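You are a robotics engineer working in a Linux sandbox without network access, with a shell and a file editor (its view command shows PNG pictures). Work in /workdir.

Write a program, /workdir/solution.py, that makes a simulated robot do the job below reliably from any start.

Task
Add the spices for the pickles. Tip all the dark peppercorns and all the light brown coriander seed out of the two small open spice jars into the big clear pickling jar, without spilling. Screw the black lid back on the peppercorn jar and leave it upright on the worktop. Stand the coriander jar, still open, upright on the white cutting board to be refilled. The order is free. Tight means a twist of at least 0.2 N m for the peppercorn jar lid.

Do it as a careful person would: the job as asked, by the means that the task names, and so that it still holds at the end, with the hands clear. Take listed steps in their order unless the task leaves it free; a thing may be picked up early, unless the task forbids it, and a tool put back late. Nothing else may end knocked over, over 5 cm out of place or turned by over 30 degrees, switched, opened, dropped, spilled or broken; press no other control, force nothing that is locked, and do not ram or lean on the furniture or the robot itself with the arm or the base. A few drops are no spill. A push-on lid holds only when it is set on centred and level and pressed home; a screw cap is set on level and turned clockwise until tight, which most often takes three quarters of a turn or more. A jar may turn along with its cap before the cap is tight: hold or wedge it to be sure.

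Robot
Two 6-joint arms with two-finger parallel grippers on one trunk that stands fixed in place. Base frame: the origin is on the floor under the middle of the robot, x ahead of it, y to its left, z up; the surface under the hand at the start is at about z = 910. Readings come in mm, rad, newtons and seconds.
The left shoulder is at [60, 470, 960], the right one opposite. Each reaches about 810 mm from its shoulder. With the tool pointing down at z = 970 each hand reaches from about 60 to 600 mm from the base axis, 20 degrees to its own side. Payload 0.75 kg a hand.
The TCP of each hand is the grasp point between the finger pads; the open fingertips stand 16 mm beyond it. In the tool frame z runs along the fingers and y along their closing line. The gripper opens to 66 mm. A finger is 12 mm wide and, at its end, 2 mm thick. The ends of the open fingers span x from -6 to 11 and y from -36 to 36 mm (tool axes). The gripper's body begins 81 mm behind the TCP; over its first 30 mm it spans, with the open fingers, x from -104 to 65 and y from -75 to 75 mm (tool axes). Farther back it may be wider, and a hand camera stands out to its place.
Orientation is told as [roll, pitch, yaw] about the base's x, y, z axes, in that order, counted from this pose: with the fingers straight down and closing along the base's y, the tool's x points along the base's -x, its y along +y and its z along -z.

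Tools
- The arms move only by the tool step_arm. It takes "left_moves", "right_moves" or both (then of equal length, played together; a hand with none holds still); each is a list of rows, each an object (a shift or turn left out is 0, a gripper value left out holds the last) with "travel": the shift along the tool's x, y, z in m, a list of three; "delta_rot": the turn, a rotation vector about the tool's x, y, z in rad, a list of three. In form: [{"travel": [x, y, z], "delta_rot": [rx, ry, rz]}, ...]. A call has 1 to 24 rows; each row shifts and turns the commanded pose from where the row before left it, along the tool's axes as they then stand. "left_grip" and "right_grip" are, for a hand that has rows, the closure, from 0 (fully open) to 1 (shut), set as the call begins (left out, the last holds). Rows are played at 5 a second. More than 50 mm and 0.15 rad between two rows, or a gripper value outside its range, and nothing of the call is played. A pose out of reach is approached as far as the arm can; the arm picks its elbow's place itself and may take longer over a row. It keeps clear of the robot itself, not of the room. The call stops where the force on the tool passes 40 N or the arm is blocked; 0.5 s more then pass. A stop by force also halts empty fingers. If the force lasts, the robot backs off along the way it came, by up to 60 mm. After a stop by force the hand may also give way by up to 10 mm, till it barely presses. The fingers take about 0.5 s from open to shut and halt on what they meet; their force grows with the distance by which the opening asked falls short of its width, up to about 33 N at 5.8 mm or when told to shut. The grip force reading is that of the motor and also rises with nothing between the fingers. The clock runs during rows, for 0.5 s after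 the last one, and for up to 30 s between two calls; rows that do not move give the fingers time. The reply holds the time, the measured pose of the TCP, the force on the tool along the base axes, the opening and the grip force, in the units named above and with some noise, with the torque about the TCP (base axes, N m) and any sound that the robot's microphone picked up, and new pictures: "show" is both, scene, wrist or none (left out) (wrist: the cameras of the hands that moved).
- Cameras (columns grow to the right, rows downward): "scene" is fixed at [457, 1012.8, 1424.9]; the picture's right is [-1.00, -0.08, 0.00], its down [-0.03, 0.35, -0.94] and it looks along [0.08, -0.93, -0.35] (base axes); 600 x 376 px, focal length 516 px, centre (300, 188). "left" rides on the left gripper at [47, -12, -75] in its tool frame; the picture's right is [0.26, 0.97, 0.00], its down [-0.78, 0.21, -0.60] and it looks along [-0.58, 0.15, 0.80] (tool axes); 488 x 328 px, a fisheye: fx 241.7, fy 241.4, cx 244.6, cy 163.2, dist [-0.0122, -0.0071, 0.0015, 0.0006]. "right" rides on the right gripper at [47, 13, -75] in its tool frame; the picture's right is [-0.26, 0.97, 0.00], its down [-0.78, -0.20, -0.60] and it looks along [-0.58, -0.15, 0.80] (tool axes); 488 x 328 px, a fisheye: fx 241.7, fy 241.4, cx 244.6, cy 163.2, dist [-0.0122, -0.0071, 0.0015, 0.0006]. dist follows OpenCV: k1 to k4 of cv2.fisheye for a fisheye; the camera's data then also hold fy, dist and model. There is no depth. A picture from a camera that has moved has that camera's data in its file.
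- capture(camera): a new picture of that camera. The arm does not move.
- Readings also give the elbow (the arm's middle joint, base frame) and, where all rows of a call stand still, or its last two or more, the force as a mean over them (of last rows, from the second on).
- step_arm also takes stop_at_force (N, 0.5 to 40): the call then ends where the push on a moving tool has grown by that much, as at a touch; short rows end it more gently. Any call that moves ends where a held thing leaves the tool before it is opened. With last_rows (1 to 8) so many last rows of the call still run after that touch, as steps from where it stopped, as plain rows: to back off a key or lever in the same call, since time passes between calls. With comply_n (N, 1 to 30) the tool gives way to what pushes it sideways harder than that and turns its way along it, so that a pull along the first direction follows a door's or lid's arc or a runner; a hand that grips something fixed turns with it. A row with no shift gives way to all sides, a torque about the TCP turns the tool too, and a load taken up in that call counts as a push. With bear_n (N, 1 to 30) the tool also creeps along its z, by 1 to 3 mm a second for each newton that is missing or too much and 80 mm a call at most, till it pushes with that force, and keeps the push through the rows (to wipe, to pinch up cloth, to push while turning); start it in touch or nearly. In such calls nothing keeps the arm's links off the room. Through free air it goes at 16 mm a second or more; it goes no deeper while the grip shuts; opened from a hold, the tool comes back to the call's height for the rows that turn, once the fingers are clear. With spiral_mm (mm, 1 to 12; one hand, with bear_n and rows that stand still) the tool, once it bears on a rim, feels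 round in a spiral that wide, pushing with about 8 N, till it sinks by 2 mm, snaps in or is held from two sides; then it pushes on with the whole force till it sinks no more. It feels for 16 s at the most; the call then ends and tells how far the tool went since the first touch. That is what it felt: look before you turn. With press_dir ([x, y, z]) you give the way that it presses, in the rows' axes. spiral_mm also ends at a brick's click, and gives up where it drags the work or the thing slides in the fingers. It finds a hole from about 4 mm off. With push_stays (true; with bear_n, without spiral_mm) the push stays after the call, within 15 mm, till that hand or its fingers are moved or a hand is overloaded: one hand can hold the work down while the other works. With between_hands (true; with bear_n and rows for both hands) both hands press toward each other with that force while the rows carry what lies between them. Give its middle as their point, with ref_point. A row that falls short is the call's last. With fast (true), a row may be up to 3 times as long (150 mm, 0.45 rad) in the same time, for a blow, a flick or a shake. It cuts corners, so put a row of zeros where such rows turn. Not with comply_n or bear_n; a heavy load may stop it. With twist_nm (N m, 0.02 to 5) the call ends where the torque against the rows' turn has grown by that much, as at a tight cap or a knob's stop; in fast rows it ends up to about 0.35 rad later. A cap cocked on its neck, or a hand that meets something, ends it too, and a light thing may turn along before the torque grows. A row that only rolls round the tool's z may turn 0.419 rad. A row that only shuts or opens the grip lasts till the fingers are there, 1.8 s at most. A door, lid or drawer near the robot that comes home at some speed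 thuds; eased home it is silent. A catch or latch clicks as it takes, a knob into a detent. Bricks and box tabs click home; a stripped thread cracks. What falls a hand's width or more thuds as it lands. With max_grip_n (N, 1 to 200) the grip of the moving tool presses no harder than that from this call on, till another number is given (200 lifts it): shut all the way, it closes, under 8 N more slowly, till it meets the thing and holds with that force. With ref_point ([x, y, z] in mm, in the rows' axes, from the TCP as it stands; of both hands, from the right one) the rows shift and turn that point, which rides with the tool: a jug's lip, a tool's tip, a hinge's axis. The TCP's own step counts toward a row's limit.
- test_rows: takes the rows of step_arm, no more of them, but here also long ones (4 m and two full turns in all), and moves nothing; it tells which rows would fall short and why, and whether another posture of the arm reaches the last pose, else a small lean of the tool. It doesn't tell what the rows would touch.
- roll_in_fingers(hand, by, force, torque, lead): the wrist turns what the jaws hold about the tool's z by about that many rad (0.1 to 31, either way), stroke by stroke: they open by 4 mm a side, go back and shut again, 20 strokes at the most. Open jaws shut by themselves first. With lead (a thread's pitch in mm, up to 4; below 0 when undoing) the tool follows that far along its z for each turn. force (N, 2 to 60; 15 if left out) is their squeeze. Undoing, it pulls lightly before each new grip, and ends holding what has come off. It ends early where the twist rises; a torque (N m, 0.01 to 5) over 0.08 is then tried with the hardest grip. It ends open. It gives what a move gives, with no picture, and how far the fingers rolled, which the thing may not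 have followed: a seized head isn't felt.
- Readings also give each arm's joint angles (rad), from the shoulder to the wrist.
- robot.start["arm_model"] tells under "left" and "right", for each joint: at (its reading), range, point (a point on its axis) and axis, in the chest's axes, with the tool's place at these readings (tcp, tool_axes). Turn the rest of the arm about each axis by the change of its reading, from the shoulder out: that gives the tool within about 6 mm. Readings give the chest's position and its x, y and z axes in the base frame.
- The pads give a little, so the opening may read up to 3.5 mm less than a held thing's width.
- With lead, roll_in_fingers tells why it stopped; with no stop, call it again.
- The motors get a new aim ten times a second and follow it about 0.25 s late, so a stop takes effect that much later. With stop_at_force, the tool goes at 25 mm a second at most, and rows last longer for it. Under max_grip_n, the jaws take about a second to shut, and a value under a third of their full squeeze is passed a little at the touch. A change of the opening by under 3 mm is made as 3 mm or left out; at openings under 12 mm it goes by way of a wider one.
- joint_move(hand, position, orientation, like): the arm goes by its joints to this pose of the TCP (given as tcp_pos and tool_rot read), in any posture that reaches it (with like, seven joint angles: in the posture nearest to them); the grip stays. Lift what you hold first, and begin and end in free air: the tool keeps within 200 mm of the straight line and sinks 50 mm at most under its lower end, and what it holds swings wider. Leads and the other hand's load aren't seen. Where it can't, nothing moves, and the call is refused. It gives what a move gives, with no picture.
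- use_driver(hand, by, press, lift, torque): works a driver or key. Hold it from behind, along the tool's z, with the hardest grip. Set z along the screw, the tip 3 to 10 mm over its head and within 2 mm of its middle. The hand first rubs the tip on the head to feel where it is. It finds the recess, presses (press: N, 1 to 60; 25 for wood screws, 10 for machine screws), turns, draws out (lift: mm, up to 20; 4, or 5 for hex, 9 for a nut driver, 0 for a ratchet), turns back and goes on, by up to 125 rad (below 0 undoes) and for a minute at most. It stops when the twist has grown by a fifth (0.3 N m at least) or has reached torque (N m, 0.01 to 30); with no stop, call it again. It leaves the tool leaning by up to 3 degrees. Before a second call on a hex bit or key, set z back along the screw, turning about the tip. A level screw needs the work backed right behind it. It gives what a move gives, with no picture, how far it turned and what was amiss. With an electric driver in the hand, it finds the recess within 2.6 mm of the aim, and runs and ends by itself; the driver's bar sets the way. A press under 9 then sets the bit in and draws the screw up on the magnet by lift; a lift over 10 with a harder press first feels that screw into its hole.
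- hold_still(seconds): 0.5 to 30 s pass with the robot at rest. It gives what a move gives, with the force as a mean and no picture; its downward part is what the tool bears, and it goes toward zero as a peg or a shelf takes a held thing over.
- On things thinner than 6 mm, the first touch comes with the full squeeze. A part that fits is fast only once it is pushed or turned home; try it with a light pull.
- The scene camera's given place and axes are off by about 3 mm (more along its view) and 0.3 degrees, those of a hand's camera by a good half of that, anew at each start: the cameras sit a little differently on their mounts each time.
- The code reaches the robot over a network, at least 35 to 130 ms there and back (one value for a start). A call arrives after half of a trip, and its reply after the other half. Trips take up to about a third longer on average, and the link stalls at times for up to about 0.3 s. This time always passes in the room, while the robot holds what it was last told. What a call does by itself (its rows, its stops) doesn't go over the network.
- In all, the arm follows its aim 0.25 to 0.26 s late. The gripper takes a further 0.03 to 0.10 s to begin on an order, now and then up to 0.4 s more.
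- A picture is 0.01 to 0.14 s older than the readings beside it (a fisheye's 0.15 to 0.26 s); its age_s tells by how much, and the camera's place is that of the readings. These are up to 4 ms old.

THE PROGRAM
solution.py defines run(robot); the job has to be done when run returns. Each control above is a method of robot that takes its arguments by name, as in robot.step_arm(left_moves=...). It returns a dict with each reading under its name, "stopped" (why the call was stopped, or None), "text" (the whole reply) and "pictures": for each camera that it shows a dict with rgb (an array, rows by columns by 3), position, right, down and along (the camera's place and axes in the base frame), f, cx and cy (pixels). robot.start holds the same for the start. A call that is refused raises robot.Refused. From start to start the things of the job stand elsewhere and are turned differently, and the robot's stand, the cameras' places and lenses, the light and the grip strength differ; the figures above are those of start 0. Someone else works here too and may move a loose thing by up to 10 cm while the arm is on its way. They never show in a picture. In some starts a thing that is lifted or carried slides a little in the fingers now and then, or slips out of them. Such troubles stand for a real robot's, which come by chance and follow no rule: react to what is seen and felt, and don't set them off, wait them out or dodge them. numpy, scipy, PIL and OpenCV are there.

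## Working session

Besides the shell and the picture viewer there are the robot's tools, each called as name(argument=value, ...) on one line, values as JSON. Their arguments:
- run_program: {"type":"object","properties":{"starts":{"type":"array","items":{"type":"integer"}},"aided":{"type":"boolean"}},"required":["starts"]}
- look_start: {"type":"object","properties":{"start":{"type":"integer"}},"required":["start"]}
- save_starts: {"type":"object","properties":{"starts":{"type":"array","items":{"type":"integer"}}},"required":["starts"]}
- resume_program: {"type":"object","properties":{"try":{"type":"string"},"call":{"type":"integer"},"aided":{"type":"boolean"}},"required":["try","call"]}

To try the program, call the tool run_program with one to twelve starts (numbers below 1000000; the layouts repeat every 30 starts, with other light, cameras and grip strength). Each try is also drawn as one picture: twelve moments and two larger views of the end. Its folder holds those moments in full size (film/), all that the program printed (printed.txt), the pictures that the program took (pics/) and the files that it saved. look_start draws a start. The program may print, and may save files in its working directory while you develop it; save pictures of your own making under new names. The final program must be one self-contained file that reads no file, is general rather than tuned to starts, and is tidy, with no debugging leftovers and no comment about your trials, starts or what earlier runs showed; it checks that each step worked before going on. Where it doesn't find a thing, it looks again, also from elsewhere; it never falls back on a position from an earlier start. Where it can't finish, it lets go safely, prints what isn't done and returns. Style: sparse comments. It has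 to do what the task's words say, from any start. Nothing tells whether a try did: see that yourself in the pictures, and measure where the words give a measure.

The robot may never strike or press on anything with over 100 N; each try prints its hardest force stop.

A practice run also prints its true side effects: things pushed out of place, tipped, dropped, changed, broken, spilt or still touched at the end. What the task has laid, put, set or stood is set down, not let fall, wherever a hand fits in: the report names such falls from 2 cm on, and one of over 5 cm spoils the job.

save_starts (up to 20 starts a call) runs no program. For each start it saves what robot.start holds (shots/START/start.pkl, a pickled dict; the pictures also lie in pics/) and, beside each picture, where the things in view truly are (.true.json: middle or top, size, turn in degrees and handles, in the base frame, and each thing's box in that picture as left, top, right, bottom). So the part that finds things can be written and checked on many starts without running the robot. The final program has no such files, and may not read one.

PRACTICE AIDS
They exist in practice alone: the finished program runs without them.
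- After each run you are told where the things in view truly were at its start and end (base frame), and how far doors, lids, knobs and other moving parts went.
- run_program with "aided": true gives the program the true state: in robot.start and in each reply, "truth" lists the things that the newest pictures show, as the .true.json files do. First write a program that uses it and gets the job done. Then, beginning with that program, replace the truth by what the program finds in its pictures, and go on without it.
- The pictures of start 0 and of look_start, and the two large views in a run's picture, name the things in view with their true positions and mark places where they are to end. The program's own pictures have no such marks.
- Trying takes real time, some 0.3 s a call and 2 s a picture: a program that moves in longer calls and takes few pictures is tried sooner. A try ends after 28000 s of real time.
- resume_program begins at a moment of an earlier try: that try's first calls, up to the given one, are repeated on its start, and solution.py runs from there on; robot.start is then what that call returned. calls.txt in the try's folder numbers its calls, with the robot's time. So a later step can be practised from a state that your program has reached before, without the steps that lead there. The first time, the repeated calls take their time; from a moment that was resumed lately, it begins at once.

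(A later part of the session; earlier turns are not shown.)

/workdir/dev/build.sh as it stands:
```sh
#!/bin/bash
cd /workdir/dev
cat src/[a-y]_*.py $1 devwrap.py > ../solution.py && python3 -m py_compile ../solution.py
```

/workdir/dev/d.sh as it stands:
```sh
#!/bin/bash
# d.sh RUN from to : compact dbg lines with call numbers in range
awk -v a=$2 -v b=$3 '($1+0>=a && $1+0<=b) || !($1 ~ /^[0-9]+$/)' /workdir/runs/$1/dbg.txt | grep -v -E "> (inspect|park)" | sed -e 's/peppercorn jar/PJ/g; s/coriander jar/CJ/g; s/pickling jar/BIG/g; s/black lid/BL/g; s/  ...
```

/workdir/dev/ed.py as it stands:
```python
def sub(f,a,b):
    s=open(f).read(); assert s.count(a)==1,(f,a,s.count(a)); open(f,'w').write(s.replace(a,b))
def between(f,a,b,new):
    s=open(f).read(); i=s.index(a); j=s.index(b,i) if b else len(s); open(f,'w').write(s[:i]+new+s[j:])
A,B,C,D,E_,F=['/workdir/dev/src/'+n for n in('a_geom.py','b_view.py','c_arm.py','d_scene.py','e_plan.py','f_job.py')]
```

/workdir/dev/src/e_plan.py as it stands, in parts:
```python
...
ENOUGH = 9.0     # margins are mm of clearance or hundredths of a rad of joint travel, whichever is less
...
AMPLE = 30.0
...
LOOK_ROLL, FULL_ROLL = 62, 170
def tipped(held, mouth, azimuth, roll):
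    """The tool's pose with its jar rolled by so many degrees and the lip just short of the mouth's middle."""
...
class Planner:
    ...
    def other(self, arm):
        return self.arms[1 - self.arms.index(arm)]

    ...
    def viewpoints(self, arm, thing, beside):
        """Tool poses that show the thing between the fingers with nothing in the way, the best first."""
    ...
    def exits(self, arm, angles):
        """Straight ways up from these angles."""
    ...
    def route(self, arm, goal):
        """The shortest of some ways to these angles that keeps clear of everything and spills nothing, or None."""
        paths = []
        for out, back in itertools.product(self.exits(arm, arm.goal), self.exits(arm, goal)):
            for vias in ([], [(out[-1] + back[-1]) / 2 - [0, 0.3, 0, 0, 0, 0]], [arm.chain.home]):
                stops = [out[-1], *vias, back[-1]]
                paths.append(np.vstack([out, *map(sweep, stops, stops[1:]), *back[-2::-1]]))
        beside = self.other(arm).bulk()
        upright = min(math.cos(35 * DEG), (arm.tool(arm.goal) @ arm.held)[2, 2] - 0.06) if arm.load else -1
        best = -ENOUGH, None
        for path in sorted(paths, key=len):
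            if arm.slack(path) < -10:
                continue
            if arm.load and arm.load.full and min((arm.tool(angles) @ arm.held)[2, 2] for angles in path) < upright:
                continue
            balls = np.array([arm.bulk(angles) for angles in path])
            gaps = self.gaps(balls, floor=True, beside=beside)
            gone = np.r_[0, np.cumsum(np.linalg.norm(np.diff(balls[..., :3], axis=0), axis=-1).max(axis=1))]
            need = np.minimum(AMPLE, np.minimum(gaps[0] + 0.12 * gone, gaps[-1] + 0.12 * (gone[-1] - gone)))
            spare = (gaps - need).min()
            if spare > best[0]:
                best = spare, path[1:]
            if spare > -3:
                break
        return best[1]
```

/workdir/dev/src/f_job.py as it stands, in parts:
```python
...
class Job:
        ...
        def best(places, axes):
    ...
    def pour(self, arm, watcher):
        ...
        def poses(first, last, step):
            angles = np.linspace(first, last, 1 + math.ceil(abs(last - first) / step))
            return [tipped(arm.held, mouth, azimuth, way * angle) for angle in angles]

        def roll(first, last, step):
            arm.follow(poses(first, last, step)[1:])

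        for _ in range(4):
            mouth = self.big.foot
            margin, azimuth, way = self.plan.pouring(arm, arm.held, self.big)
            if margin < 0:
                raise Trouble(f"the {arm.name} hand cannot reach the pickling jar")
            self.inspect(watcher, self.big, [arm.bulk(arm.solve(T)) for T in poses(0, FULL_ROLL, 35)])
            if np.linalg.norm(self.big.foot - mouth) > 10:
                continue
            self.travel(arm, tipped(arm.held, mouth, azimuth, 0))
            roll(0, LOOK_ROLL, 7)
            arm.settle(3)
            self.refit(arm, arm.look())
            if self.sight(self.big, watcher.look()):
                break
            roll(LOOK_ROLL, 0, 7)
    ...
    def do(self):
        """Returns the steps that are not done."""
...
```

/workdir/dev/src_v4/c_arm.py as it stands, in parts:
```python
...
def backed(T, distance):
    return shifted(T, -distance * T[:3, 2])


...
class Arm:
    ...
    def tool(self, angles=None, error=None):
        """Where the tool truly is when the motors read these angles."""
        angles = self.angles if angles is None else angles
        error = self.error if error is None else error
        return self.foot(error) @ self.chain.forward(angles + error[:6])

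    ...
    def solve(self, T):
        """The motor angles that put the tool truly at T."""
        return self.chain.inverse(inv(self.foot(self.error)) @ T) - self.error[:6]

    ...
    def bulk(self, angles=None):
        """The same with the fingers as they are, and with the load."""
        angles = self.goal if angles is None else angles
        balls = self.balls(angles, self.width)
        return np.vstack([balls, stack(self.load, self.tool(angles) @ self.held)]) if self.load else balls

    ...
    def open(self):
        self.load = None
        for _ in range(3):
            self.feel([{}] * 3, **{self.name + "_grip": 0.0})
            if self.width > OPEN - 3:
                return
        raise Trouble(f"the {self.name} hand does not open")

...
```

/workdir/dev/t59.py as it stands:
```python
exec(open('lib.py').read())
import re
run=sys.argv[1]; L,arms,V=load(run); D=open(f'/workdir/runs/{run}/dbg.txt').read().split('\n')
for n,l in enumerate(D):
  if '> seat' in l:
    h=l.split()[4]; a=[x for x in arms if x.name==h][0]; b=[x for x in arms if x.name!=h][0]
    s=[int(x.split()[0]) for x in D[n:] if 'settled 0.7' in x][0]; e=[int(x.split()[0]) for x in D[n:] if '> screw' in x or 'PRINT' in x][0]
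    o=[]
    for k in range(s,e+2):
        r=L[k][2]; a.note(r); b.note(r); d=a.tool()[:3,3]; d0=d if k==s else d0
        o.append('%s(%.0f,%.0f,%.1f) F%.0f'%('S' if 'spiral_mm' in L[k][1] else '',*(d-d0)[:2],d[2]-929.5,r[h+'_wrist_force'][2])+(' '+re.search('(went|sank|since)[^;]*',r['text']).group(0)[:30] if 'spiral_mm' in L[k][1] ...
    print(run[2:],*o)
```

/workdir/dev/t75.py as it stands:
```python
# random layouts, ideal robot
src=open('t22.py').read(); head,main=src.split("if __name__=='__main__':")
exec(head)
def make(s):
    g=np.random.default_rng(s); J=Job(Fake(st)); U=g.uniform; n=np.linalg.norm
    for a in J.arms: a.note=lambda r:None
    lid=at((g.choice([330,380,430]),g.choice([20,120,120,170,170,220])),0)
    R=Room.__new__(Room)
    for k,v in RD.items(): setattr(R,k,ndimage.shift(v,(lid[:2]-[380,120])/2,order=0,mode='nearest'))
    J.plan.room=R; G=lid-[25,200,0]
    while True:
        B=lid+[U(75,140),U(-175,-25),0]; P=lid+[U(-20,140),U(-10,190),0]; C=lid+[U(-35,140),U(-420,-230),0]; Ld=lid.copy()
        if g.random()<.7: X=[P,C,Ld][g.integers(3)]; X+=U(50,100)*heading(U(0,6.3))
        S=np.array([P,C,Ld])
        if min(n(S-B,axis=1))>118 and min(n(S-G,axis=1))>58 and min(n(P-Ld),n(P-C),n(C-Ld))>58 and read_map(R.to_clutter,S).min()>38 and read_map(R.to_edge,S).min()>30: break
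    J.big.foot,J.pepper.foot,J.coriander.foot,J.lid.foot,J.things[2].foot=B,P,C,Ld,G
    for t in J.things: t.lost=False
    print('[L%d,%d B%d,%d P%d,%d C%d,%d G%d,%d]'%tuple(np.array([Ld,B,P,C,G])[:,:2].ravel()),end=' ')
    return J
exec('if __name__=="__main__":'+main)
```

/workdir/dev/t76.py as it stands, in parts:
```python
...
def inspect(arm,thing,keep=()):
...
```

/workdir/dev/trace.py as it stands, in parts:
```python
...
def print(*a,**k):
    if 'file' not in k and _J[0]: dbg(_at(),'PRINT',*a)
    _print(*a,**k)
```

```bash
cd /workdir/dev; export OMP_NUM_THREADS=1; cat > t77.py <<'EOF'
src=open('t75.py').read(); exec(src.split("exec('if __name__")[0])
J=make(689); print(); f=J.travel; self=J.plan
def travel(arm,T):
    try: f(arm,T)
    except Trouble:
        goal=arm.solve(T); R=[]
        for (i,out), (j,back) in itertools.product(enumerate(self.exits(arm, arm.goal)), enumerate(self.exits(arm, goal))):
            for k,vias in enumerate(([], [(out[-1] + back[-1]) / 2 - [0, 0.3, 0, 0, 0, 0]], [arm.chain.home])):
                stops = [out[-1], *vias, back[-1]]
                path=np.vstack([out, *map(sweep, stops, stops[1:]), *back[-2::-1]])
                balls = np.array([arm.bulk(angles) for angles in path])
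                gaps = self.gaps(balls, floor=True, beside=self.other(arm).bulk())
                gone = np.r_[0, np.cumsum(np.linalg.norm(np.diff(balls[..., :3], axis=0), axis=-1).max(axis=1))]
                need = np.minimum(AMPLE, np.minimum(gaps[0] + 0.12 * gone, gaps[-1] + 0.12 * (gone[-1] - gone)))
                R.append(((gaps-need).min(),i,j,k,gaps))
        for r in sorted(R,key=lambda r:-r[0])[:4]: print(*r[:4],np.round(r[4]))
        print([arm.tool(e[-1])[:3,3] for e in self.exits(arm,arm.goal)])
        sys.exit()
J.travel=travel; J.do()
EOF
python3 t77.py
```

```text
[L378,-19 B455,-121 P317,208 C437,-352 G305,-180] 
-16.639701108990707 5 0 1 [19. 22. 17. 14. 13. 16. 29. 47. 62. 82. 81. 79. 79. 78. 78. 78. 79. 80. 81. 83. 84. 86. 88. 91. 93. 96. 98. 91. 81. 71. 64. 59. 56. 55. 55. 48. 38. 31. 28. 28. 31. 29. 19.]
-16.639701108990707 5 0 2 [ 19.  22.  17.  14.  13.  16.  29.  47.  62.  82.  79.  78.  78.  81.  85.  91.  98. 107. 114. 115. 115. 116. 116. 116. 117. 117. 117. 117. 117. 117. 117. 117. 117. 117. 117. 117. 116. 117. 117.
 117. 117. 117. 117. 117. 114. 102.  91.  79.  67.  55.  43.  31.  19.]
-16.639701108990707 5 1 0 [19. 22. 17. 14. 13. 16. 29. 47. 62. 82. 76. 70. 65. 61. 57. 54. 51. 47. 43. 40. 37. 36. 35. 35. 35. 37. 39. 41. 43. 39. 38. 41. 42. 38. 35. 33. 31. 32. 33. 36. 41. 41. 19.]
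-16.639701108990707 5 1 1 [ 19.  22.  17.  14.  13.  16.  29.  47.  62.  82.  82.  83.  84.  85.  87.  89.  91.  93.  96.  99. 103. 106. 110. 113. 117. 117. 117. 117. 109. 102.  95.  87.  80.  75.  70.  68.  66.  62.  55.
  49.  43.  40.  41.  41.  19.]
[array([374.11, -16.44, 969.15]), array([ 374.11,  -16.44, 1029.15]), array([ 356.4 ,  -54.52, 1029.15]), array([ 349.53,   -2.67, 1005.15]), array([ 335.73,  -98.95, 1099.15]), array([ 312.12, -149.73, 1179.15])]
```

```bash
cd /workdir/dev; export OMP_NUM_THREADS=1; python3 - <<'EOF'
from ed import *
sub(E_,'        best = -ENOUGH, None\n','        best = -AMPLE, None\n')
sub(E_,'            if spare > best[0]:\n','            if spare > best[0] and (spare > -ENOUGH or gaps.min() > ENOUGH):\n')
sub(F,'''            self.inspect(watcher, self.big, [arm.bulk(arm.solve(T)) for T in poses(0, FULL_ROLL, 35)])
''','''            swept = [arm.bulk(arm.solve(T)) for T in poses(0, FULL_ROLL, 35)]
            if not self.plan.viewpoints(watcher, self.big, np.vstack([arm.bulk(), *swept])):
                self.travel(arm, backed(tipped(arm.held, mouth, azimuth, 0), 100))
            self.inspect(watcher, self.big, swept)
''')
EOF
python3 t75.py 665 689; (timeout 550 python3 t75.py $(seq 800 929) > r0.txt 2>&1 &  timeout 550 python3 t75.py $(seq 1000 1129) > r1.txt 2>&1; wait); wc -l r0.txt r1.txt; grep -h -B0 -A1 -E "Trouble" r0.txt r1.txt | cut -c1-220 | head -30
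```

```text
[L430,120 B549,74 P537,247 C477,-59 G405,-80] 665 cpu4 t325 l:cor27/m22 ->(360,-8) r:cor27/m19 ->(680,-472) l:pep20/m30 ->(376,232) l:bla118/m25 ->(504,232) r:pep5/m20 l:bla90/m24 l-stroke19
[L378,-19 B455,-121 P317,208 C437,-352 G305,-180] 689 cpu5 t298 r:cor20/m30 ->(592,-568) l:pep20/m30 ->(264,-104) r:bla104/m6 ->(344,-248) l:pep5/m30 r:bla90/m30 r-stroke19
   97 r0.txt
  127 r1.txt
  224 total
[L330,220 B457,134 P327,404 C464,-1 G305,20] Trouble: the left arm has no clear way
1084 cpu1 t25 l:cor20/m12 !!'travel < pour < empty < <lambda> < attempt'
```

```bash
cd /workdir/dev; export OMP_NUM_THREADS=1; sed -i 's/make(689)/make(1084)/' t77.py; sed -i 's/^        sys.exit()/        o=self.other(arm); print(arm.tool()[:3,3],T[:3,3],o.tool()[:3,3],arm.goal\/DEG,goal\/DEG,[len(e) for e in self.exits(arm,goal)],[ (round(r[0]),round(r[4].min())) for r in R][:30]); sys.exit()/' t77.py; python3 t77.py | cut -c1-400
```

```text
[L330,220 B457,134 P327,404 C464,-1 G305,20] 
-36.08983163862656 0 7 1 [ 20.  14.   6.  -1.  -1.   1.  -6.  -4.  -1.   4.   3.   2.  10.  23.  39.  55.  71.  88. 100. 103. 105. 106. 107. 107. 108. 109. 109. 110. 110. 111. 112. 112. 113. 113. 114. 114. 116. 117. 117.
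 117.  89.  59.  29.]
-38.3693728971384 0 8 1 [ 20.  14.   6.  -1.  -1.  -0.  -6.  -4.  -1.  -2.  -8.  -3.  10.  24.  39.  53.  67.  81.  95. 108. 110. 112. 113. 115. 115. 116. 116. 117. 117. 117. 117. 117. 117. 117. 117. 117. 117. 116. 116.
 115. 114. 114. 114. 114. 115. 115. 116. 101.  76.  53.  29.]
-41.060562782788864 0 4 1 [ 20.  15.   8.   0.  -2.  -2.  -1.  -7. -11.  -6.  -3.  -1.  -3.  -8.  -7.   3.  15.  28.  41.  54.  68.  81.  95.  95.  95.  96.  98. 100. 102. 105. 108. 112. 114. 115. 115. 115. 116. 116. 116.
 117. 117. 117. 107.  81.  55.  29.]
-45.46300673551814 0 5 1 [ 20.  15.   8.   0.  -2.  -2.  -1.  -9.  -7.  -4.  -3.  -6. -12. -15.  -6.   6.  18.  29.  41.  53.  65.  77.  88. 100. 112. 111. 112. 112. 113. 115. 117. 117. 117. 117. 117. 117. 117. 117. 117.
 117. 116. 116. 116. 115. 116. 116.  95.  73.  51.  29.]
[array([ 464.85,   -1.76, 1002.  ]), array([ 448.39,   36.88, 1062.  ]), array([ 429.19,   81.97, 1132.  ]), array([ 407.25,  133.49, 1212.  ])]
[ 464.85   -1.76 1002.  ] [ 440.22  167.57 1185.  ] [ 300.4 -470.2 1158.6] [-66.93  72.61  13.8   70.01  90.82 -86.48] [-23.56   3.99  94.74 -84.85  39.04  91.55] [1, 3, 4, 4, 6, 7, 6, 8, 10, 10] [(-83, -53), (-50, -20), (-78, -48), (-72, -42), (-47, -17), (-78, -48), (-76, -46), (-50, -20), (-78, -48), (-91, -61), (-70, -40), (-78, -48), (-61, -31), (-41, -11), (-78, -48), (-73, -43), (-45, -15),
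```

```bash
cd /workdir/dev; export OMP_NUM_THREADS=1; ./build.sh trace.py; cat t66.py; for r in ../runs/028_*; do python3 t59.py $(basename $r); done | cut -c1-200; python3 capsum.py $(ls ../runs | grep 028_ | head -3) | cut -c1-200
```

```text
import pickle,sys,glob,cv2,numpy as np
from sheet import sheet
ims=[]
for d in sorted(glob.glob('/workdir/runs/%s*'%sys.argv[1]))[:int(sys.argv[2])]:
    L=pickle.load(open(d+'/log.pkl','rb'))
    for l in open(d+'/dbg.txt'):
        if 'seeds' in l:
            c=int(l.split()[0]); k=[i for i in range(c) if L[i][2].get('pictures')][-1]
            im=list(L[k][2]['pictures'].values())[0]['rgb'][:230,130:360,2::-1]; im=(255*(im/255.)**.7).astype(np.uint8).copy(); cv2.putText(im,d.split('start')[1],(2,220),0,.6,(0,255,255),2); ims.append(im)
    del L
sheet(ims,'/workdir/pics/s.png',6)
8_start121 (0,0,101.3) F7 (-0,0,83.5) F8 (0,-1,82.5) F8
8_start124 (0,0,100.9) F9 (-1,1,90.6) F14 S(-2,1,82.4) F11 went since the first touch: [- (-1,-1,82.5) F-5
8_start125 (0,0,103.5) F6 (-1,0,88.1) F6 S(-2,0,83.5) F23 went since the first touch: [- (-1,-2,83.7) F12
8_start126 (0,0,100.9) F7 (-0,-1,83.1) F9 (-0,-1,83.0) F12
8_start129 (0,0,102.6) F6 (-1,-1,85.1) F7 (-1,-1,83.5) F11
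8_start130 (0,0,108.0) F6 (0,-0,84.1) F7 (0,-1,83.9) F13
8_start132 (0,0,105.0) F9 (0,-0,85.9) F7 (0,-1,85.9) F6
8_start136 (0,0,101.8) F6 (0,-0,82.9) F7 (0,-1,82.8) F10
8_start139 (0,0,104.2) F7 (-1,1,84.2) F6 (-0,0,82.8) F16
8_start143 (0,0,102.3) F6 (-2,0,82.6) F6 (-2,0,82.4) F17
8_start147 (0,0,101.5) F8 (0,-0,90.5) F10 S(1,1,81.4) F-4 went since the first touch: [1 (2,0,81.5) F-5
8_start148 (0,0,102.0) F5 (-0,-0,86.2) F4 S(-0,-2,83.3) F26 went since the first touch: [- (1,-3,83.4) F17
== 028_start121
  195  13 10 12 14 13 16 2 14 17 0 12 |open hw46 rel136 z1001 t0 jt0
    15 13 9 8 11 16 11 12 13 8 12 10 9 11 6 17 5 10 8 9 14 27 35 33 36 45 |open hw46 rel318 z999 t0 jt0
    47 48 45 |open hw46 rel313 z999 t0 jt0
    49 49 56 |open hw46 rel308 z999 t0 jt0 END w 66.1 f 0 hw 45.7 hf 34
  275 495s PRINT All done.
== 028_start124
  54 143s PRINT Trouble: the coriander jar has slipped out of the fingers
  206  4 5 3 5 5 7 10 8 4 9 7 |open hw47 rel155 z1001 t1 jt1
    4 10 7 7 5 12 8 7 6 10 10 7 8 6 5 9 9 8 6 9 13 25 27 28 34 28 |open hw46 rel338 z1002 t1 jt1
    32 36 43 46 |open hw46 rel332 z999 t1 jt1
    38 42 45 |open hw46 rel329 z999 t1 jt1 END w 65.9 f 0 hw 46.0 hf 22
  293 547s PRINT All done.
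== 028_start125
  165  11 7 6 4 5 6 5 12 7 8 8 |open hw46 rel209 z1001 t1 jt1
    5 5 4 5 6 6 5 4 2 6 10 7 6 6 6 6 3 7 9 6 7 19 32 |open hw46 rel32 z999 t0 jt0
    34 39 42 |open hw46 rel27 z999 t0 jt0
    41 41 42 |open hw46 rel21 z999 t0 jt0 END w 65.9 f 0 hw 45.8 hf 33
  243 459s PRINT All done.
```

run_program(starts=[143,173,203,150,152,153,157,158,161,163,165,170], aided=true)

```text
start 143: the program ran to its end; ended at 828 s after 434 calls; force stops 0; side effects: none; picture: runs/029_start143/film.png
truly, at the start (base frame, mm): peppercorn jar middle [377.0, 297.0, 956.0], turned 136.0 degrees; pickling jar middle [500.0, 172.0, 1005.0], turned 78.0 degrees; coriander jar middle [517.0, 58.0, 956.0], turned -84.0 degrees; cutting board top [699.0, -260.0, 920.0], turned -90.0 degrees; peppercorn jar lid middle [380.0, 220.0, 917.0], turned -90.0 degrees; jar lid middle [650.0, 440.0, 916.0], turned -90.0 degrees; top drawer middle [509.0, 528.0, 784.0], slid to 0.0 (shut 0.0, open 475.0); pickling cucumber middle [610.0, -237.0, 934.0], turned -132.0 degrees
truly, at the end (base frame, mm): peppercorn jar middle [322.0, 154.0, 956.0], turned 13.0 degrees; pickling jar middle [500.0, 172.0, 1005.0], turned 78.0 degrees; coriander jar middle [646.0, -361.0, 966.0], turned -111.0 degrees; cutting board top [699.0, -260.0, 920.0], turned -90.0 degrees; peppercorn jar lid middle [322.0, 154.0, 999.0], turned -46.0 degrees; jar lid middle [650.0, 440.0, 916.0], turned -90.0 degrees
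truly, parts that move: top drawer slides from 0 (shut) to 475 (open) mm: 0 at the start, 0 to 0 on the way, 0 at the end; kitchen scale tare button slides from 0 (shut) to 2 (open) mm: -0 at the start, -0 to -0 on the way, -0 at the end; left pantry cupboard door turns from 0 (shut) to 108 (open) degrees: 0 at the start, 0 to 0 on the way, 0 at the end; second drawer slides from 0 (shut) to 475 (open) mm: 0 at the start, 0 to 0 on the way, 0 at the end
Trouble: the hand has no room to turn the lid
All done.

start 173: the program ran to its end; ended at 586 s after 301 calls; force stops 0; side effects: none; picture: runs/029_start173/film.png
truly, at the start (base frame, mm): peppercorn jar middle [377.0, 297.0, 956.0], turned 136.0 degrees; pickling jar middle [500.0, 172.0, 1005.0], turned 78.0 degrees; coriander jar middle [517.0, 58.0, 956.0], turned -84.0 degrees; cutting board top [699.0, -260.0, 920.0], turned -90.0 degrees; peppercorn jar lid middle [380.0, 220.0, 917.0], turned -90.0 degrees; jar lid middle [650.0, 440.0, 916.0], turned -90.0 degrees; top drawer middle [509.0, 528.0, 784.0], slid to 0.0 (shut 0.0, open 475.0); pickling cucumber middle [610.0, -237.0, 934.0], turned -132.0 degrees
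truly, at the end (base frame, mm): peppercorn jar middle [322.0, 152.0, 956.0], turned 95.0 degrees; pickling jar middle [500.0, 172.0, 1005.0], turned 78.0 degrees; coriander jar middle [648.0, -357.0, 966.0], turned -139.0 degrees; cutting board top [699.0, -260.0, 920.0], turned -90.0 degrees; peppercorn jar lid middle [322.0, 152.0, 999.0], turned -41.0 degrees; jar lid middle [650.0, 440.0, 916.0], turned -90.0 degrees; pickling cucumber middle [610.0, -237.0, 934.0], turned -132.0 degrees
truly, parts that move: top drawer slides from 0 (shut) to 475 (open) mm: 0 at the start, 0 to 0 on the way, 0 at the end; kitchen scale tare button slides from 0 (shut) to 2 (open) mm: -0 at the start, -0 to -0 on the way, -0 at the end; second drawer slides from 0 (shut) to 475 (open) mm: 0 at the start, 0 to 0 on the way, 0 at the end
All done.

start 203: the program ran to its end; ended at 827 s after 424 calls; force stops 0; side effects: none; picture: runs/029_start203/film.png
truly, at the start (base frame, mm): peppercorn jar middle [377.0, 297.0, 956.0], turned 136.0 degrees; pickling jar middle [500.0, 172.0, 1005.0], turned 78.0 degrees; coriander jar middle [517.0, 58.0, 956.0], turned -84.0 degrees; cutting board top [699.0, -260.0, 920.0], turned -90.0 degrees; peppercorn jar lid middle [380.0, 220.0, 917.0], turned -90.0 degrees; jar lid middle [650.0, 440.0, 916.0], turned -90.0 degrees; top drawer middle [509.0, 528.0, 784.0], slid to 0.0 (shut 0.0, open 475.0); pickling cucumber middle [610.0, -237.0, 934.0], turned -132.0 degrees
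truly, at the end (base frame, mm): peppercorn jar middle [318.0, 149.0, 956.0], turned 94.0 degrees; pickling jar middle [500.0, 172.0, 1005.0], turned 78.0 degrees; coriander jar middle [642.0, -361.0, 966.0], turned -89.0 degrees; cutting board top [699.0, -260.0, 920.0], turned -90.0 degrees; peppercorn jar lid middle [318.0, 149.0, 999.0], turned -39.0 degrees; jar lid middle [650.0, 440.0, 916.0], turned -90.0 degrees; top drawer middle [509.0, 528.0, 784.0], slid to 0.0 (shut 0.0, open 475.0); pickling cucumber middle [610.0, -237.0, 934.0], turned -132.0 degrees
truly, parts that move: top drawer slides from 0 (shut) to 475 (open) mm: 0 at the start, 0 to 0 on the way, 0 at the end; kitchen scale tare button slides from 0 (shut) to 2 (open) mm: -0 at the start, -0 to -0 on the way, -0 at the end; second drawer slides from 0 (shut) to 475 (open) mm: 0 at the start, 0 to 0 on the way, 0 at the end
Trouble: the coriander jar could not be gripped
All done.

start 150: the program ran to its end; ended at 516 s after 267 calls; force stops 0; side effects: none; picture: runs/029_start150/film.png
truly, at the start (base frame, mm): peppercorn jar middle [492.0, 271.0, 956.0], turned 98.0 degrees; pickling jar middle [494.0, 95.0, 1005.0], turned -160.0 degrees; coriander jar middle [398.0, -175.0, 956.0], turned -99.0 degrees; peppercorn jar lid middle [380.0, 170.0, 917.0], turned -90.0 degrees; pickling cucumber middle [610.0, -287.0, 934.0], turned -132.0 degrees; top drawer middle [509.0, 478.0, 784.0], slid to 0.0 (shut 0.0, open 475.0); jar lid middle [650.0, 390.0, 916.0], turned -90.0 degrees
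truly, at the end (base frame, mm): peppercorn jar middle [311.0, 100.0, 956.0], turned 70.0 degrees; pickling jar middle [494.0, 95.0, 1005.0], turned -160.0 degrees; coriander jar middle [652.0, -407.0, 966.0], turned -130.0 degrees; cutting board top [699.0, -310.0, 920.0], turned -90.0 degrees; peppercorn jar lid middle [311.0, 100.0, 999.0], turned -101.0 degrees; pickling cucumber middle [610.0, -287.0, 934.0], turned -132.0 degrees; jar lid middle [650.0, 390.0, 916.0], turned -90.0 degrees
truly, parts that move: top drawer slides from 0 (shut) to 475 (open) mm: 0 at the start, 0 to 0 on the way, 0 at the end; kitchen scale tare button slides from 0 (shut) to 2 (open) mm: -0 at the start, -0 to -0 on the way, -0 at the end; second drawer slides from 0 (shut) to 475 (open) mm: 0 at the start, 0 to 0 on the way, 0 at the end
All done.

start 152: the program ran to its end; ended at 546 s after 275 calls; force stops 0; side effects: none; picture: runs/029_start152/film.png
truly, at the start (base frame, mm): peppercorn jar middle [428.0, 315.0, 956.0], turned 157.0 degrees; pickling jar middle [504.0, 76.0, 1005.0], turned 25.0 degrees; coriander jar middle [366.0, -132.0, 956.0], turned -22.0 degrees; cutting board top [699.0, -310.0, 920.0], turned -90.0 degrees; peppercorn jar lid middle [380.0, 170.0, 917.0], turned -90.0 degrees; pickling cucumber middle [610.0, -287.0, 934.0], turned -132.0 degrees; top drawer middle [509.0, 478.0, 784.0], slid to 0.0 (shut 0.0, open 475.0); jar lid middle [650.0, 390.0, 916.0], turned -90.0 degrees
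truly, at the end (base frame, mm): peppercorn jar middle [367.0, 244.0, 956.0], turned 142.0 degrees; pickling jar middle [504.0, 76.0, 1005.0], turned 25.0 degrees; coriander jar middle [642.0, -416.0, 966.0], turned -45.0 degrees; cutting board top [699.0, -310.0, 920.0], turned -90.0 degrees; peppercorn jar lid middle [367.0, 244.0, 999.0], turned -11.0 degrees; pickling cucumber middle [610.0, -287.0, 934.0], turned -132.0 degrees; jar lid middle [650.0, 390.0, 916.0], turned -90.0 degrees
truly, parts that move: top drawer slides from 0 (shut) to 475 (open) mm: 0 at the start, 0 to 0 on the way, 0 at the end; kitchen scale tare button slides from 0 (shut) to 2 (open) mm: -0 at the start, -0 to -0 on the way, -0 at the end; browning dial turns from 0 (shut) to 250 (open) degrees: 0 at the start, 0 to 0 on the way, 0 at the end
All done.

start 153: the program ran to its end; ended at 580 s after 297 calls; force stops 0; side effects: none; picture: runs/029_start153/film.png
truly, at the start (base frame, mm): peppercorn jar middle [410.0, 227.0, 956.0], turned 93.0 degrees; pickling jar middle [472.0, 14.0, 1005.0], turned 79.0 degrees; coriander jar middle [465.0, -210.0, 956.0], turned 103.0 degrees; cutting board top [699.0, -360.0, 920.0], turned -90.0 degrees; pickling cucumber middle [610.0, -337.0, 934.0], turned -132.0 degrees; pickling cucumber middle [586.0, -239.0, 935.0], turned -112.0 degrees; top drawer middle [509.0, 428.0, 784.0], slid to 0.0 (shut 0.0, open 475.0); peppercorn jar lid middle [380.0, 120.0, 917.0], turned -90.0 degrees; pickling cucumber middle [617.0, -255.0, 934.0], turned -113.0 degrees; jar lid middle [650.0, 340.0, 916.0], turned -90.0 degrees
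truly, at the end (base frame, mm): peppercorn jar middle [326.0, 112.0, 956.0], turned 17.0 degrees; pickling jar middle [472.0, 14.0, 1005.0], turned 80.0 degrees; coriander jar middle [645.0, -468.0, 966.0], turned 94.0 degrees; cutting board top [699.0, -360.0, 920.0], turned -90.0 degrees; peppercorn jar lid middle [326.0, 112.0, 999.0], turned -85.0 degrees; pickling cucumber middle [610.0, -337.0, 934.0], turned -132.0 degrees; pickling cucumber middle [586.0, -239.0, 935.0], turned -112.0 degrees; pickling cucumber middle [617.0, -255.0, 934.0], turned -113.0 degrees; jar lid middle [650.0, 340.0, 916.0], turned -90.0 degrees
truly, parts that move: top drawer slides from 0 (shut) to 475 (open) mm: 0 at the start, 0 to 0 on the way, 0 at the end; kitchen scale tare button slides from 0 (shut) to 2 (open) mm: -0 at the start, -0 to -0 on the way, -0 at the end; browning dial turns from 0 (shut) to 250 (open) degrees: 0 at the start, 0 to 0 on the way, 0 at the end; cancel button slides from 0 (shut) to 2 (open) mm: -0 at the start, -0 to -0 on the way, -0 at the end; second drawer slides from 0 (shut) to 475 (open) mm: 0 at the start, 0 to 0 on the way, 0 at the end
Trouble: the right hand has no room at the peppercorn jar
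All done.

start 157: the program ran to its end; ended at 477 s after 246 calls; force stops 0; side effects: none; picture: runs/029_start157/film.png
truly, at the start (base frame, mm): peppercorn jar middle [464.0, 227.0, 956.0], turned 138.0 degrees; pickling jar middle [468.0, 33.0, 1005.0], turned 85.0 degrees; coriander jar middle [441.0, -121.0, 956.0], turned 159.0 degrees; cutting board top [699.0, -310.0, 920.0], turned -90.0 degrees; peppercorn jar lid middle [380.0, 170.0, 917.0], turned -90.0 degrees; pickling cucumber middle [610.0, -287.0, 934.0], turned -132.0 degrees; top drawer middle [509.0, 478.0, 784.0], slid to 0.0 (shut 0.0, open 475.0); jar lid middle [650.0, 390.0, 916.0], turned -90.0 degrees
truly, at the end (base frame, mm): peppercorn jar middle [316.0, 211.0, 956.0], turned 132.0 degrees; pickling jar middle [468.0, 33.0, 1005.0], turned 85.0 degrees; coriander jar middle [642.0, -415.0, 966.0], turned 126.0 degrees; cutting board top [699.0, -310.0, 920.0], turned -90.0 degrees; peppercorn jar lid middle [316.0, 211.0, 999.0], turned -49.0 degrees; pickling cucumber middle [610.0, -287.0, 934.0], turned -132.0 degrees; jar lid middle [650.0, 390.0, 916.0], turned -90.0 degrees
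truly, parts that move: top drawer slides from 0 (shut) to 475 (open) mm: 0 at the start, 0 to 0 on the way, 0 at the end; kitchen scale tare button slides from 0 (shut) to 2 (open) mm: -0 at the start, -0 to -0 on the way, -0 at the end; second drawer slides from 0 (shut) to 475 (open) mm: 0 at the start, 0 to 0 on the way, 0 at the end
All done.

start 158: the program ran to its end; ended at 481 s after 263 calls; force stops 0; side effects: none; picture: runs/029_start158/film.png
truly, at the start (base frame, mm): peppercorn jar middle [435.0, 218.0, 956.0], turned -70.0 degrees; pickling jar middle [420.0, 54.0, 1005.0], turned -177.0 degrees; coriander jar middle [377.0, -95.0, 956.0], turned 158.0 degrees; peppercorn jar lid middle [330.0, 220.0, 917.0], turned -90.0 degrees; jar lid middle [600.0, 440.0, 916.0], turned -90.0 degrees; kitchen scale tare button middle [574.0, 665.0, 929.0], slid to -0.0 (shut 0.0, open 2.0); top drawer middle [459.0, 528.0, 784.0], slid to 0.0 (shut 0.0, open 475.0); pickling cucumber middle [560.0, -237.0, 934.0], turned -132.0 degrees
truly, at the end (base frame, mm): peppercorn jar middle [245.0, 120.0, 956.0], turned -75.0 degrees; pickling jar middle [420.0, 54.0, 1005.0], turned -177.0 degrees; coriander jar middle [595.0, -357.0, 966.0], turned 128.0 degrees; peppercorn jar lid middle [245.0, 120.0, 999.0], turned 111.0 degrees; jar lid middle [600.0, 440.0, 916.0], turned -90.0 degrees; pickling cucumber middle [560.0, -237.0, 934.0], turned -132.0 degrees; top drawer middle [459.0, 528.0, 784.0], slid to 0.0 (shut 0.0, open 475.0)
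truly, parts that move: kitchen scale tare button slides from 0 (shut) to 2 (open) mm: -0 at the start, -0 to -0 on the way, -0 at the end; top drawer slides from 0 (shut) to 475 (open) mm: 0 at the start, 0 to 0 on the way, 0 at the end; wall cupboard light button slides from 0 (shut) to 2 (open) mm: -0 at the start, -0 to -0 on the way, -0 at the end; second drawer slides from 0 (shut) to 475 (open) mm: 0 at the start, 0 to 0 on the way, 0 at the end
All done.

start 161: the program ran to its end; ended at 476 s after 257 calls; force stops 0; side effects: none; picture: runs/029_start161/film.png
truly, at the start (base frame, mm): peppercorn jar middle [399.0, 165.0, 956.0], turned -6.0 degrees; pickling jar middle [417.0, -16.0, 1005.0], turned 6.0 degrees; coriander jar middle [402.0, -236.0, 956.0], turned 133.0 degrees; cutting board top [649.0, -360.0, 920.0], turned -90.0 degrees; pickling cucumber middle [560.0, -337.0, 934.0], turned -132.0 degrees; kitchen scale tare button middle [574.0, 565.0, 929.0], slid to -0.0 (shut 0.0, open 2.0); pickling cucumber middle [536.0, -239.0, 935.0], turned -112.0 degrees; jar lid middle [600.0, 340.0, 916.0], turned -90.0 degrees; pickling cucumber middle [567.0, -255.0, 934.0], turned -113.0 degrees; peppercorn jar lid middle [330.0, 120.0, 917.0], turned -90.0 degrees; cutting board middle [649.0, -379.0, 915.0], turned -89.0 degrees; pickling cucumber middle [661.0, -361.0, 935.0], turned -174.0 degrees
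truly, at the end (base frame, mm): peppercorn jar middle [250.0, 106.0, 956.0], turned -22.0 degrees; pickling jar middle [417.0, -16.0, 1005.0], turned 6.0 degrees; coriander jar middle [607.0, -465.0, 966.0], turned 127.0 degrees; cutting board top [649.0, -360.0, 920.0], turned -90.0 degrees; pickling cucumber middle [560.0, -337.0, 934.0], turned -132.0 degrees; pickling cucumber middle [536.0, -239.0, 935.0], turned -112.0 degrees; peppercorn jar lid middle [250.0, 106.0, 999.0], turned -63.0 degrees; pickling cucumber middle [567.0, -255.0, 934.0], turned -113.0 degrees; jar lid middle [600.0, 340.0, 916.0], turned -90.0 degrees; top drawer middle [459.0, 428.0, 784.0], slid to 0.0 (shut 0.0, open 475.0); cutting board middle [649.0, -379.0, 915.0], turned -89.0 degrees; pickling cucumber middle [661.0, -361.0, 935.0], turned -174.0 degrees; pickling cucumber middle [659.0, -313.0, 936.0], turned 173.0 degrees
truly, parts that move: kitchen scale tare button slides from 0 (shut) to 2 (open) mm: -0 at the start, -0 to -0 on the way, -0 at the end; top drawer slides from 0 (shut) to 475 (open) mm: 0 at the start, 0 to 0 on the way, 0 at the end; browning dial turns from 0 (shut) to 250 (open) degrees: 0 at the start, 0 to 0 on the way, 0 at the end; cancel button slides from 0 (shut) to 2 (open) mm: -0 at the start, -0 to -0 on the way, -0 at the end; second drawer slides from 0 (shut) to 475 (open) mm: 0 at the start, 0 to 0 on the way, 0 at the end
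All done.

start 163: the program ran to its end; ended at 509 s after 261 calls; force stops 0; side effects: none; picture: runs/029_start163/film.png
truly, at the start (base frame, mm): peppercorn jar middle [465.0, 179.0, 956.0], turned -11.0 degrees; pickling jar middle [454.0, 17.0, 1005.0], turned -10.0 degrees; coriander jar middle [350.0, -199.0, 956.0], turned 31.0 degrees; cutting board top [649.0, -360.0, 920.0], turned -90.0 degrees; kitchen scale tare button middle [574.0, 565.0, 929.0], slid to -0.0 (shut 0.0, open 2.0); pickling cucumber middle [560.0, -337.0, 934.0], turned -132.0 degrees; jar lid middle [600.0, 340.0, 916.0], turned -90.0 degrees; pickling cucumber middle [567.0, -255.0, 934.0], turned -113.0 degrees; peppercorn jar lid middle [330.0, 120.0, 917.0], turned -90.0 degrees; cutting board middle [649.0, -379.0, 915.0], turned -89.0 degrees; pickling cucumber middle [661.0, -361.0, 935.0], turned -174.0 degrees
truly, at the end (base frame, mm): peppercorn jar middle [257.0, 170.0, 956.0], turned -42.0 degrees; pickling jar middle [454.0, 17.0, 1005.0], turned -10.0 degrees; coriander jar middle [600.0, -462.0, 966.0], turned 30.0 degrees; cutting board top [649.0, -360.0, 920.0], turned -90.0 degrees; peppercorn jar lid middle [257.0, 170.0, 999.0], turned -91.0 degrees; pickling cucumber middle [560.0, -337.0, 934.0], turned -132.0 degrees; pickling cucumber middle [567.0, -255.0, 934.0], turned -113.0 degrees; jar lid middle [600.0, 340.0, 916.0], turned -90.0 degrees; cutting board middle [649.0, -379.0, 915.0], turned -89.0 degrees; pickling cucumber middle [661.0, -361.0, 935.0], turned -174.0 degrees; pickling cucumber middle [659.0, -313.0, 936.0], turned 173.0 degrees
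truly, parts that move: kitchen scale tare button slides from 0 (shut) to 2 (open) mm: -0 at the start, -0 to -0 on the way, -0 at the end; top drawer slides from 0 (shut) to 475 (open) mm: 0 at the start, 0 to 0 on the way, 0 at the end; browning dial turns from 0 (shut) to 250 (open) degrees: 0 at the start, 0 to 0 on the way, 0 at the end; cancel button slides from 0 (shut) to 2 (open) mm: -0 at the start, -0 to -0 on the way, -0 at the end; second drawer slides from 0 (shut) to 475 (open) mm: 0 at the start, 0 to 0 on the way, 0 at the end
All done.

start 165: the program ran to its end; ended at 614 s after 319 calls; force stops 1, the hardest at 40 N; side effects: none; picture: runs/029_start165/film.png
truly, at the start (base frame, mm): peppercorn jar middle [391.0, 227.0, 956.0], turned 88.0 degrees; pickling jar middle [448.0, -10.0, 1005.0], turned -3.0 degrees; coriander jar middle [387.0, -139.0, 956.0], turned -51.0 degrees; cutting board top [649.0, -360.0, 920.0], turned -90.0 degrees; kitchen scale tare button middle [574.0, 565.0, 929.0], slid to -0.0 (shut 0.0, open 2.0); pickling cucumber middle [560.0, -337.0, 934.0], turned -132.0 degrees; pickling cucumber middle [536.0, -239.0, 935.0], turned -112.0 degrees; jar lid middle [600.0, 340.0, 916.0], turned -90.0 degrees; top drawer middle [459.0, 428.0, 784.0], slid to 0.0 (shut 0.0, open 475.0); pickling cucumber middle [567.0, -255.0, 934.0], turned -113.0 degrees; peppercorn jar lid middle [330.0, 120.0, 917.0], turned -90.0 degrees; cutting board middle [649.0, -379.0, 915.0], turned -89.0 degrees; pickling cucumber middle [661.0, -361.0, 935.0], turned -174.0 degrees
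truly, at the end (base frame, mm): peppercorn jar middle [296.0, 175.0, 956.0], turned 63.0 degrees; pickling jar middle [448.0, -10.0, 1005.0], turned -3.0 degrees; coriander jar middle [582.0, -471.0, 966.0], turned -68.0 degrees; cutting board top [649.0, -360.0, 920.0], turned -90.0 degrees; peppercorn jar lid middle [296.0, 175.0, 999.0], turned -167.0 degrees; pickling cucumber middle [560.0, -337.0, 934.0], turned -132.0 degrees; pickling cucumber middle [536.0, -239.0, 935.0], turned -112.0 degrees; jar lid middle [600.0, 340.0, 916.0], turned -90.0 degrees; top drawer middle [459.0, 428.0, 784.0], slid to 0.0 (shut 0.0, open 475.0); cutting board middle [649.0, -379.0, 915.0], turned -89.0 degrees; pickling cucumber middle [661.0, -361.0, 935.0], turned -174.0 degrees; pickling cucumber middle [659.0, -313.0, 936.0], turned 173.0 degrees
truly, parts that move: kitchen scale tare button slides from 0 (shut) to 2 (open) mm: -0 at the start, -0 to -0 on the way, -0 at the end; top drawer slides from 0 (shut) to 475 (open) mm: 0 at the start, 0 to 0 on the way, 0 at the end; browning dial turns from 0 (shut) to 250 (open) degrees: 0 at the start, 0 to 0 on the way, 0 at the end; cancel button slides from 0 (shut) to 2 (open) mm: -0 at the start, -0 to -0 on the way, -0 at the end; second drawer slides from 0 (shut) to 475 (open) mm: 0 at the start, 0 to 0 on the way, 0 at the end
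Trouble: stopped in row 4 (left hand): the force on the tool passed its limit at 40 N (the readings are from after the stop) (hand on the other arm); the commanded pose is now the measured one
All done.

start 170: the program ran to its end; ended at 475 s after 246 calls; force stops 0; side effects: none; picture: runs/029_start170/film.png
truly, at the start (base frame, mm): peppercorn jar middle [456.0, 150.0, 956.0], turned -40.0 degrees; pickling jar middle [417.0, -51.0, 1005.0], turned -90.0 degrees; coriander jar middle [454.0, -298.0, 956.0], turned -111.0 degrees; cutting board top [649.0, -360.0, 920.0], turned -90.0 degrees; kitchen scale tare button middle [574.0, 565.0, 929.0], slid to -0.0 (shut 0.0, open 2.0); pickling cucumber middle [560.0, -337.0, 934.0], turned -132.0 degrees; pickling cucumber middle [536.0, -239.0, 935.0], turned -112.0 degrees; jar lid middle [600.0, 340.0, 916.0], turned -90.0 degrees; pickling cucumber middle [567.0, -255.0, 934.0], turned -113.0 degrees; peppercorn jar lid middle [330.0, 120.0, 917.0], turned -90.0 degrees; cutting board middle [649.0, -379.0, 915.0], turned -89.0 degrees; pickling cucumber middle [661.0, -361.0, 935.0], turned -174.0 degrees
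truly, at the end (base frame, mm): peppercorn jar middle [246.0, 103.0, 956.0], turned -30.0 degrees; pickling jar middle [417.0, -51.0, 1005.0], turned -90.0 degrees; coriander jar middle [593.0, -467.0, 966.0], turned -87.0 degrees; cutting board top [649.0, -360.0, 920.0], turned -90.0 degrees; pickling cucumber middle [560.0, -337.0, 934.0], turned -132.0 degrees; pickling cucumber middle [536.0, -239.0, 935.0], turned -112.0 degrees; peppercorn jar lid middle [246.0, 103.0, 999.0], turned -133.0 degrees; jar lid middle [600.0, 340.0, 916.0], turned -90.0 degrees; pickling cucumber middle [567.0, -255.0, 934.0], turned -113.0 degrees; top drawer middle [459.0, 428.0, 784.0], slid to 0.0 (shut 0.0, open 475.0); cutting board middle [649.0, -379.0, 915.0], turned -89.0 degrees; pickling cucumber middle [661.0, -361.0, 935.0], turned -174.0 degrees; pickling cucumber middle [659.0, -313.0, 936.0], turned 173.0 degrees
truly, parts that move: kitchen scale tare button slides from 0 (shut) to 2 (open) mm: -0 at the start, -0 to -0 on the way, -0 at the end; top drawer slides from 0 (shut) to 475 (open) mm: 0 at the start, 0 to 0 on the way, 0 at the end; browning dial turns from 0 (shut) to 250 (open) degrees: 0 at the start, 0 to 0 on the way, 0 at the end; second drawer slides from 0 (shut) to 475 (open) mm: 0 at the start, 0 to 0 on the way, 0 at the end
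All done.
```

```bash
cd /workdir/dev; k=$(grep -m1 "force on the tool" ../runs/029_start165/dbg.txt | cut -d' ' -f1); ./d.sh 029_start165 $((k-60)) $((k+40)) 170 | head -70; cat t58.py
```

```text
114 265s refit PJ 0.30 foot [5. 0. -0.7] -4.0 err [0.3 3. 6.4] tilt 152/155 w 45.7
118 273s seeds 0.00
119 277s > cap
119 277s > put left [248. 104.]
122 287s refit PJ 0.31 foot [0. 0. -0.5] 0.0 err [-2.4 3.9 -2.8] tilt 1/4 w 45.7
126 292s settled 1.5 0.9 0.2
130 298s glance PJ [-0.7 -0.7 0.] err [-1.7 1.3]
130 298s > take right PJ 
135 313s search PJ 1 12 0.39 [249.6 98.8] err [0.6 -3.2] 
138 323s settled 2.5 2.0 0.4
139 324s glance PJ REFUSED
142 333s search PJ 1 13 0.09 [255.6 96.9] err [-37.4 -80.1] 
144 337s search PJ 1 13 0.23 [233.4 89.1] err [-59.6 -87.9] 
146 341s search PJ 1 13 0.07 [237.3 107.6] err [-55.7 -69.4] 
146 341s search PJ 3 112 0.28 [295.4 177.5] err [2.4 0.5] 
150 350s settled 2.5 2.1 0.3
151 351s glance PJ [0.8 -0.7 0.] err [3.2 -0.2]
154 354s settled 1.5 0.9 0.4
155 355s glance PJ [-0.7 0.7 0.] err [1.7 1.2]
157 358s > take left BL 
159 362s search BL 1 12 0.53 [331.6 119.2] err [1.6 -0.8] 
161 368s settled 2.5 1.5 0.2
162 369s pin lid 0.44 [3.5 -0.5 -5.] err [5.1 -0.3] z 917 t 0
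162 369s glance BL [3.5 0.5 -5.] err [5.1 -0.3]
168 376s settled 1.5 9.1 1.0
169 377s glance BL REFUSED
170 378s FEEL left stopped in row 4 (left hand): the force on the tool passed its limit at 40 N (the readings [] F [8.8, -8.2, 6.3] Mz 0.01 -0.26 tcp [339. 129.4 933.5] r
170 378s PRINT Trouble: stopped in row 4 (left hand): the force on the tool passed its limit at 40 N (the readings are from after the stop) (hand on the other arm); the c
172 380s > release right
177 395s > release left
187 418s search PJ 3 112 0.29 [295.9 175.4] err [1.9 -0.6] 
187 418s > cap
187 418s > take left BL 
189 424s search BL 1 12 0.57 [331.2 117.3] err [1.2 -3.7] 
192 434s settled 2.5 2.1 0.3
193 435s pin lid 0.63 [-0.4 0.7 0.] err [2.1 -0.5] z 917 t 0
193 435s glance BL [0.9 3.2 0.] err [2.1 -0.5]
198 441s settled 1.5 1.0 0.2
199 442s pin lid 0.79 [0.3 0.6 0.8] err [1.9 -0.9] z 917 t 0
199 442s glance BL [0.7 2.8 0.8] err [1.9 -0.9]
201 444s > put left [392. 168.]
204 455s pin lid 0.86 [0.4 -0.7 -0.2] err [2.7 -1.4] z 954 t 1
204 455s refit BL 0.25 foot [-0.1 0. 0.2] 0.0 err [2.4 -0.8 0.4] tilt 1/1 w 38.4
205 456s settled 1.5 0.4 0.5
209 462s pin lid 0.81 [0.4 0. 0.2] err [2.1 -1.6] z 917 t 0
209 462s glance BL [1.1 -0.6 0.2] err [2.1 -1.6]
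209 462s > take right PJ 
exec(open('lib.py').read())
run=sys.argv[1]; L,arms,V=load(run); a,b=int(sys.argv[2]),int(sys.argv[3])
for k in range(a,b+1):
    n,kw,r=L[k]
    for x in arms: x.note(r)
    T=truth_of(L,k); tt={t['name']:t for t in r.get('truth',[]) or []}
    print(k,n[:4],{x:(len(v) if 'moves' in x else v) for x,v in kw.items()},*['%s %s w%.0f f%.0f'%(x.name[0],np.round(x.tool()[:3,3],1),x.width,x.squeeze) for x in arms],*['%s %s t%s'%(nm[-3:],tt[nm]['centre'],tt[nm]['tilt']) for nm in('peppercorn jar','peppercorn jar lid') if nm in tt and r.get('pictures')])
```

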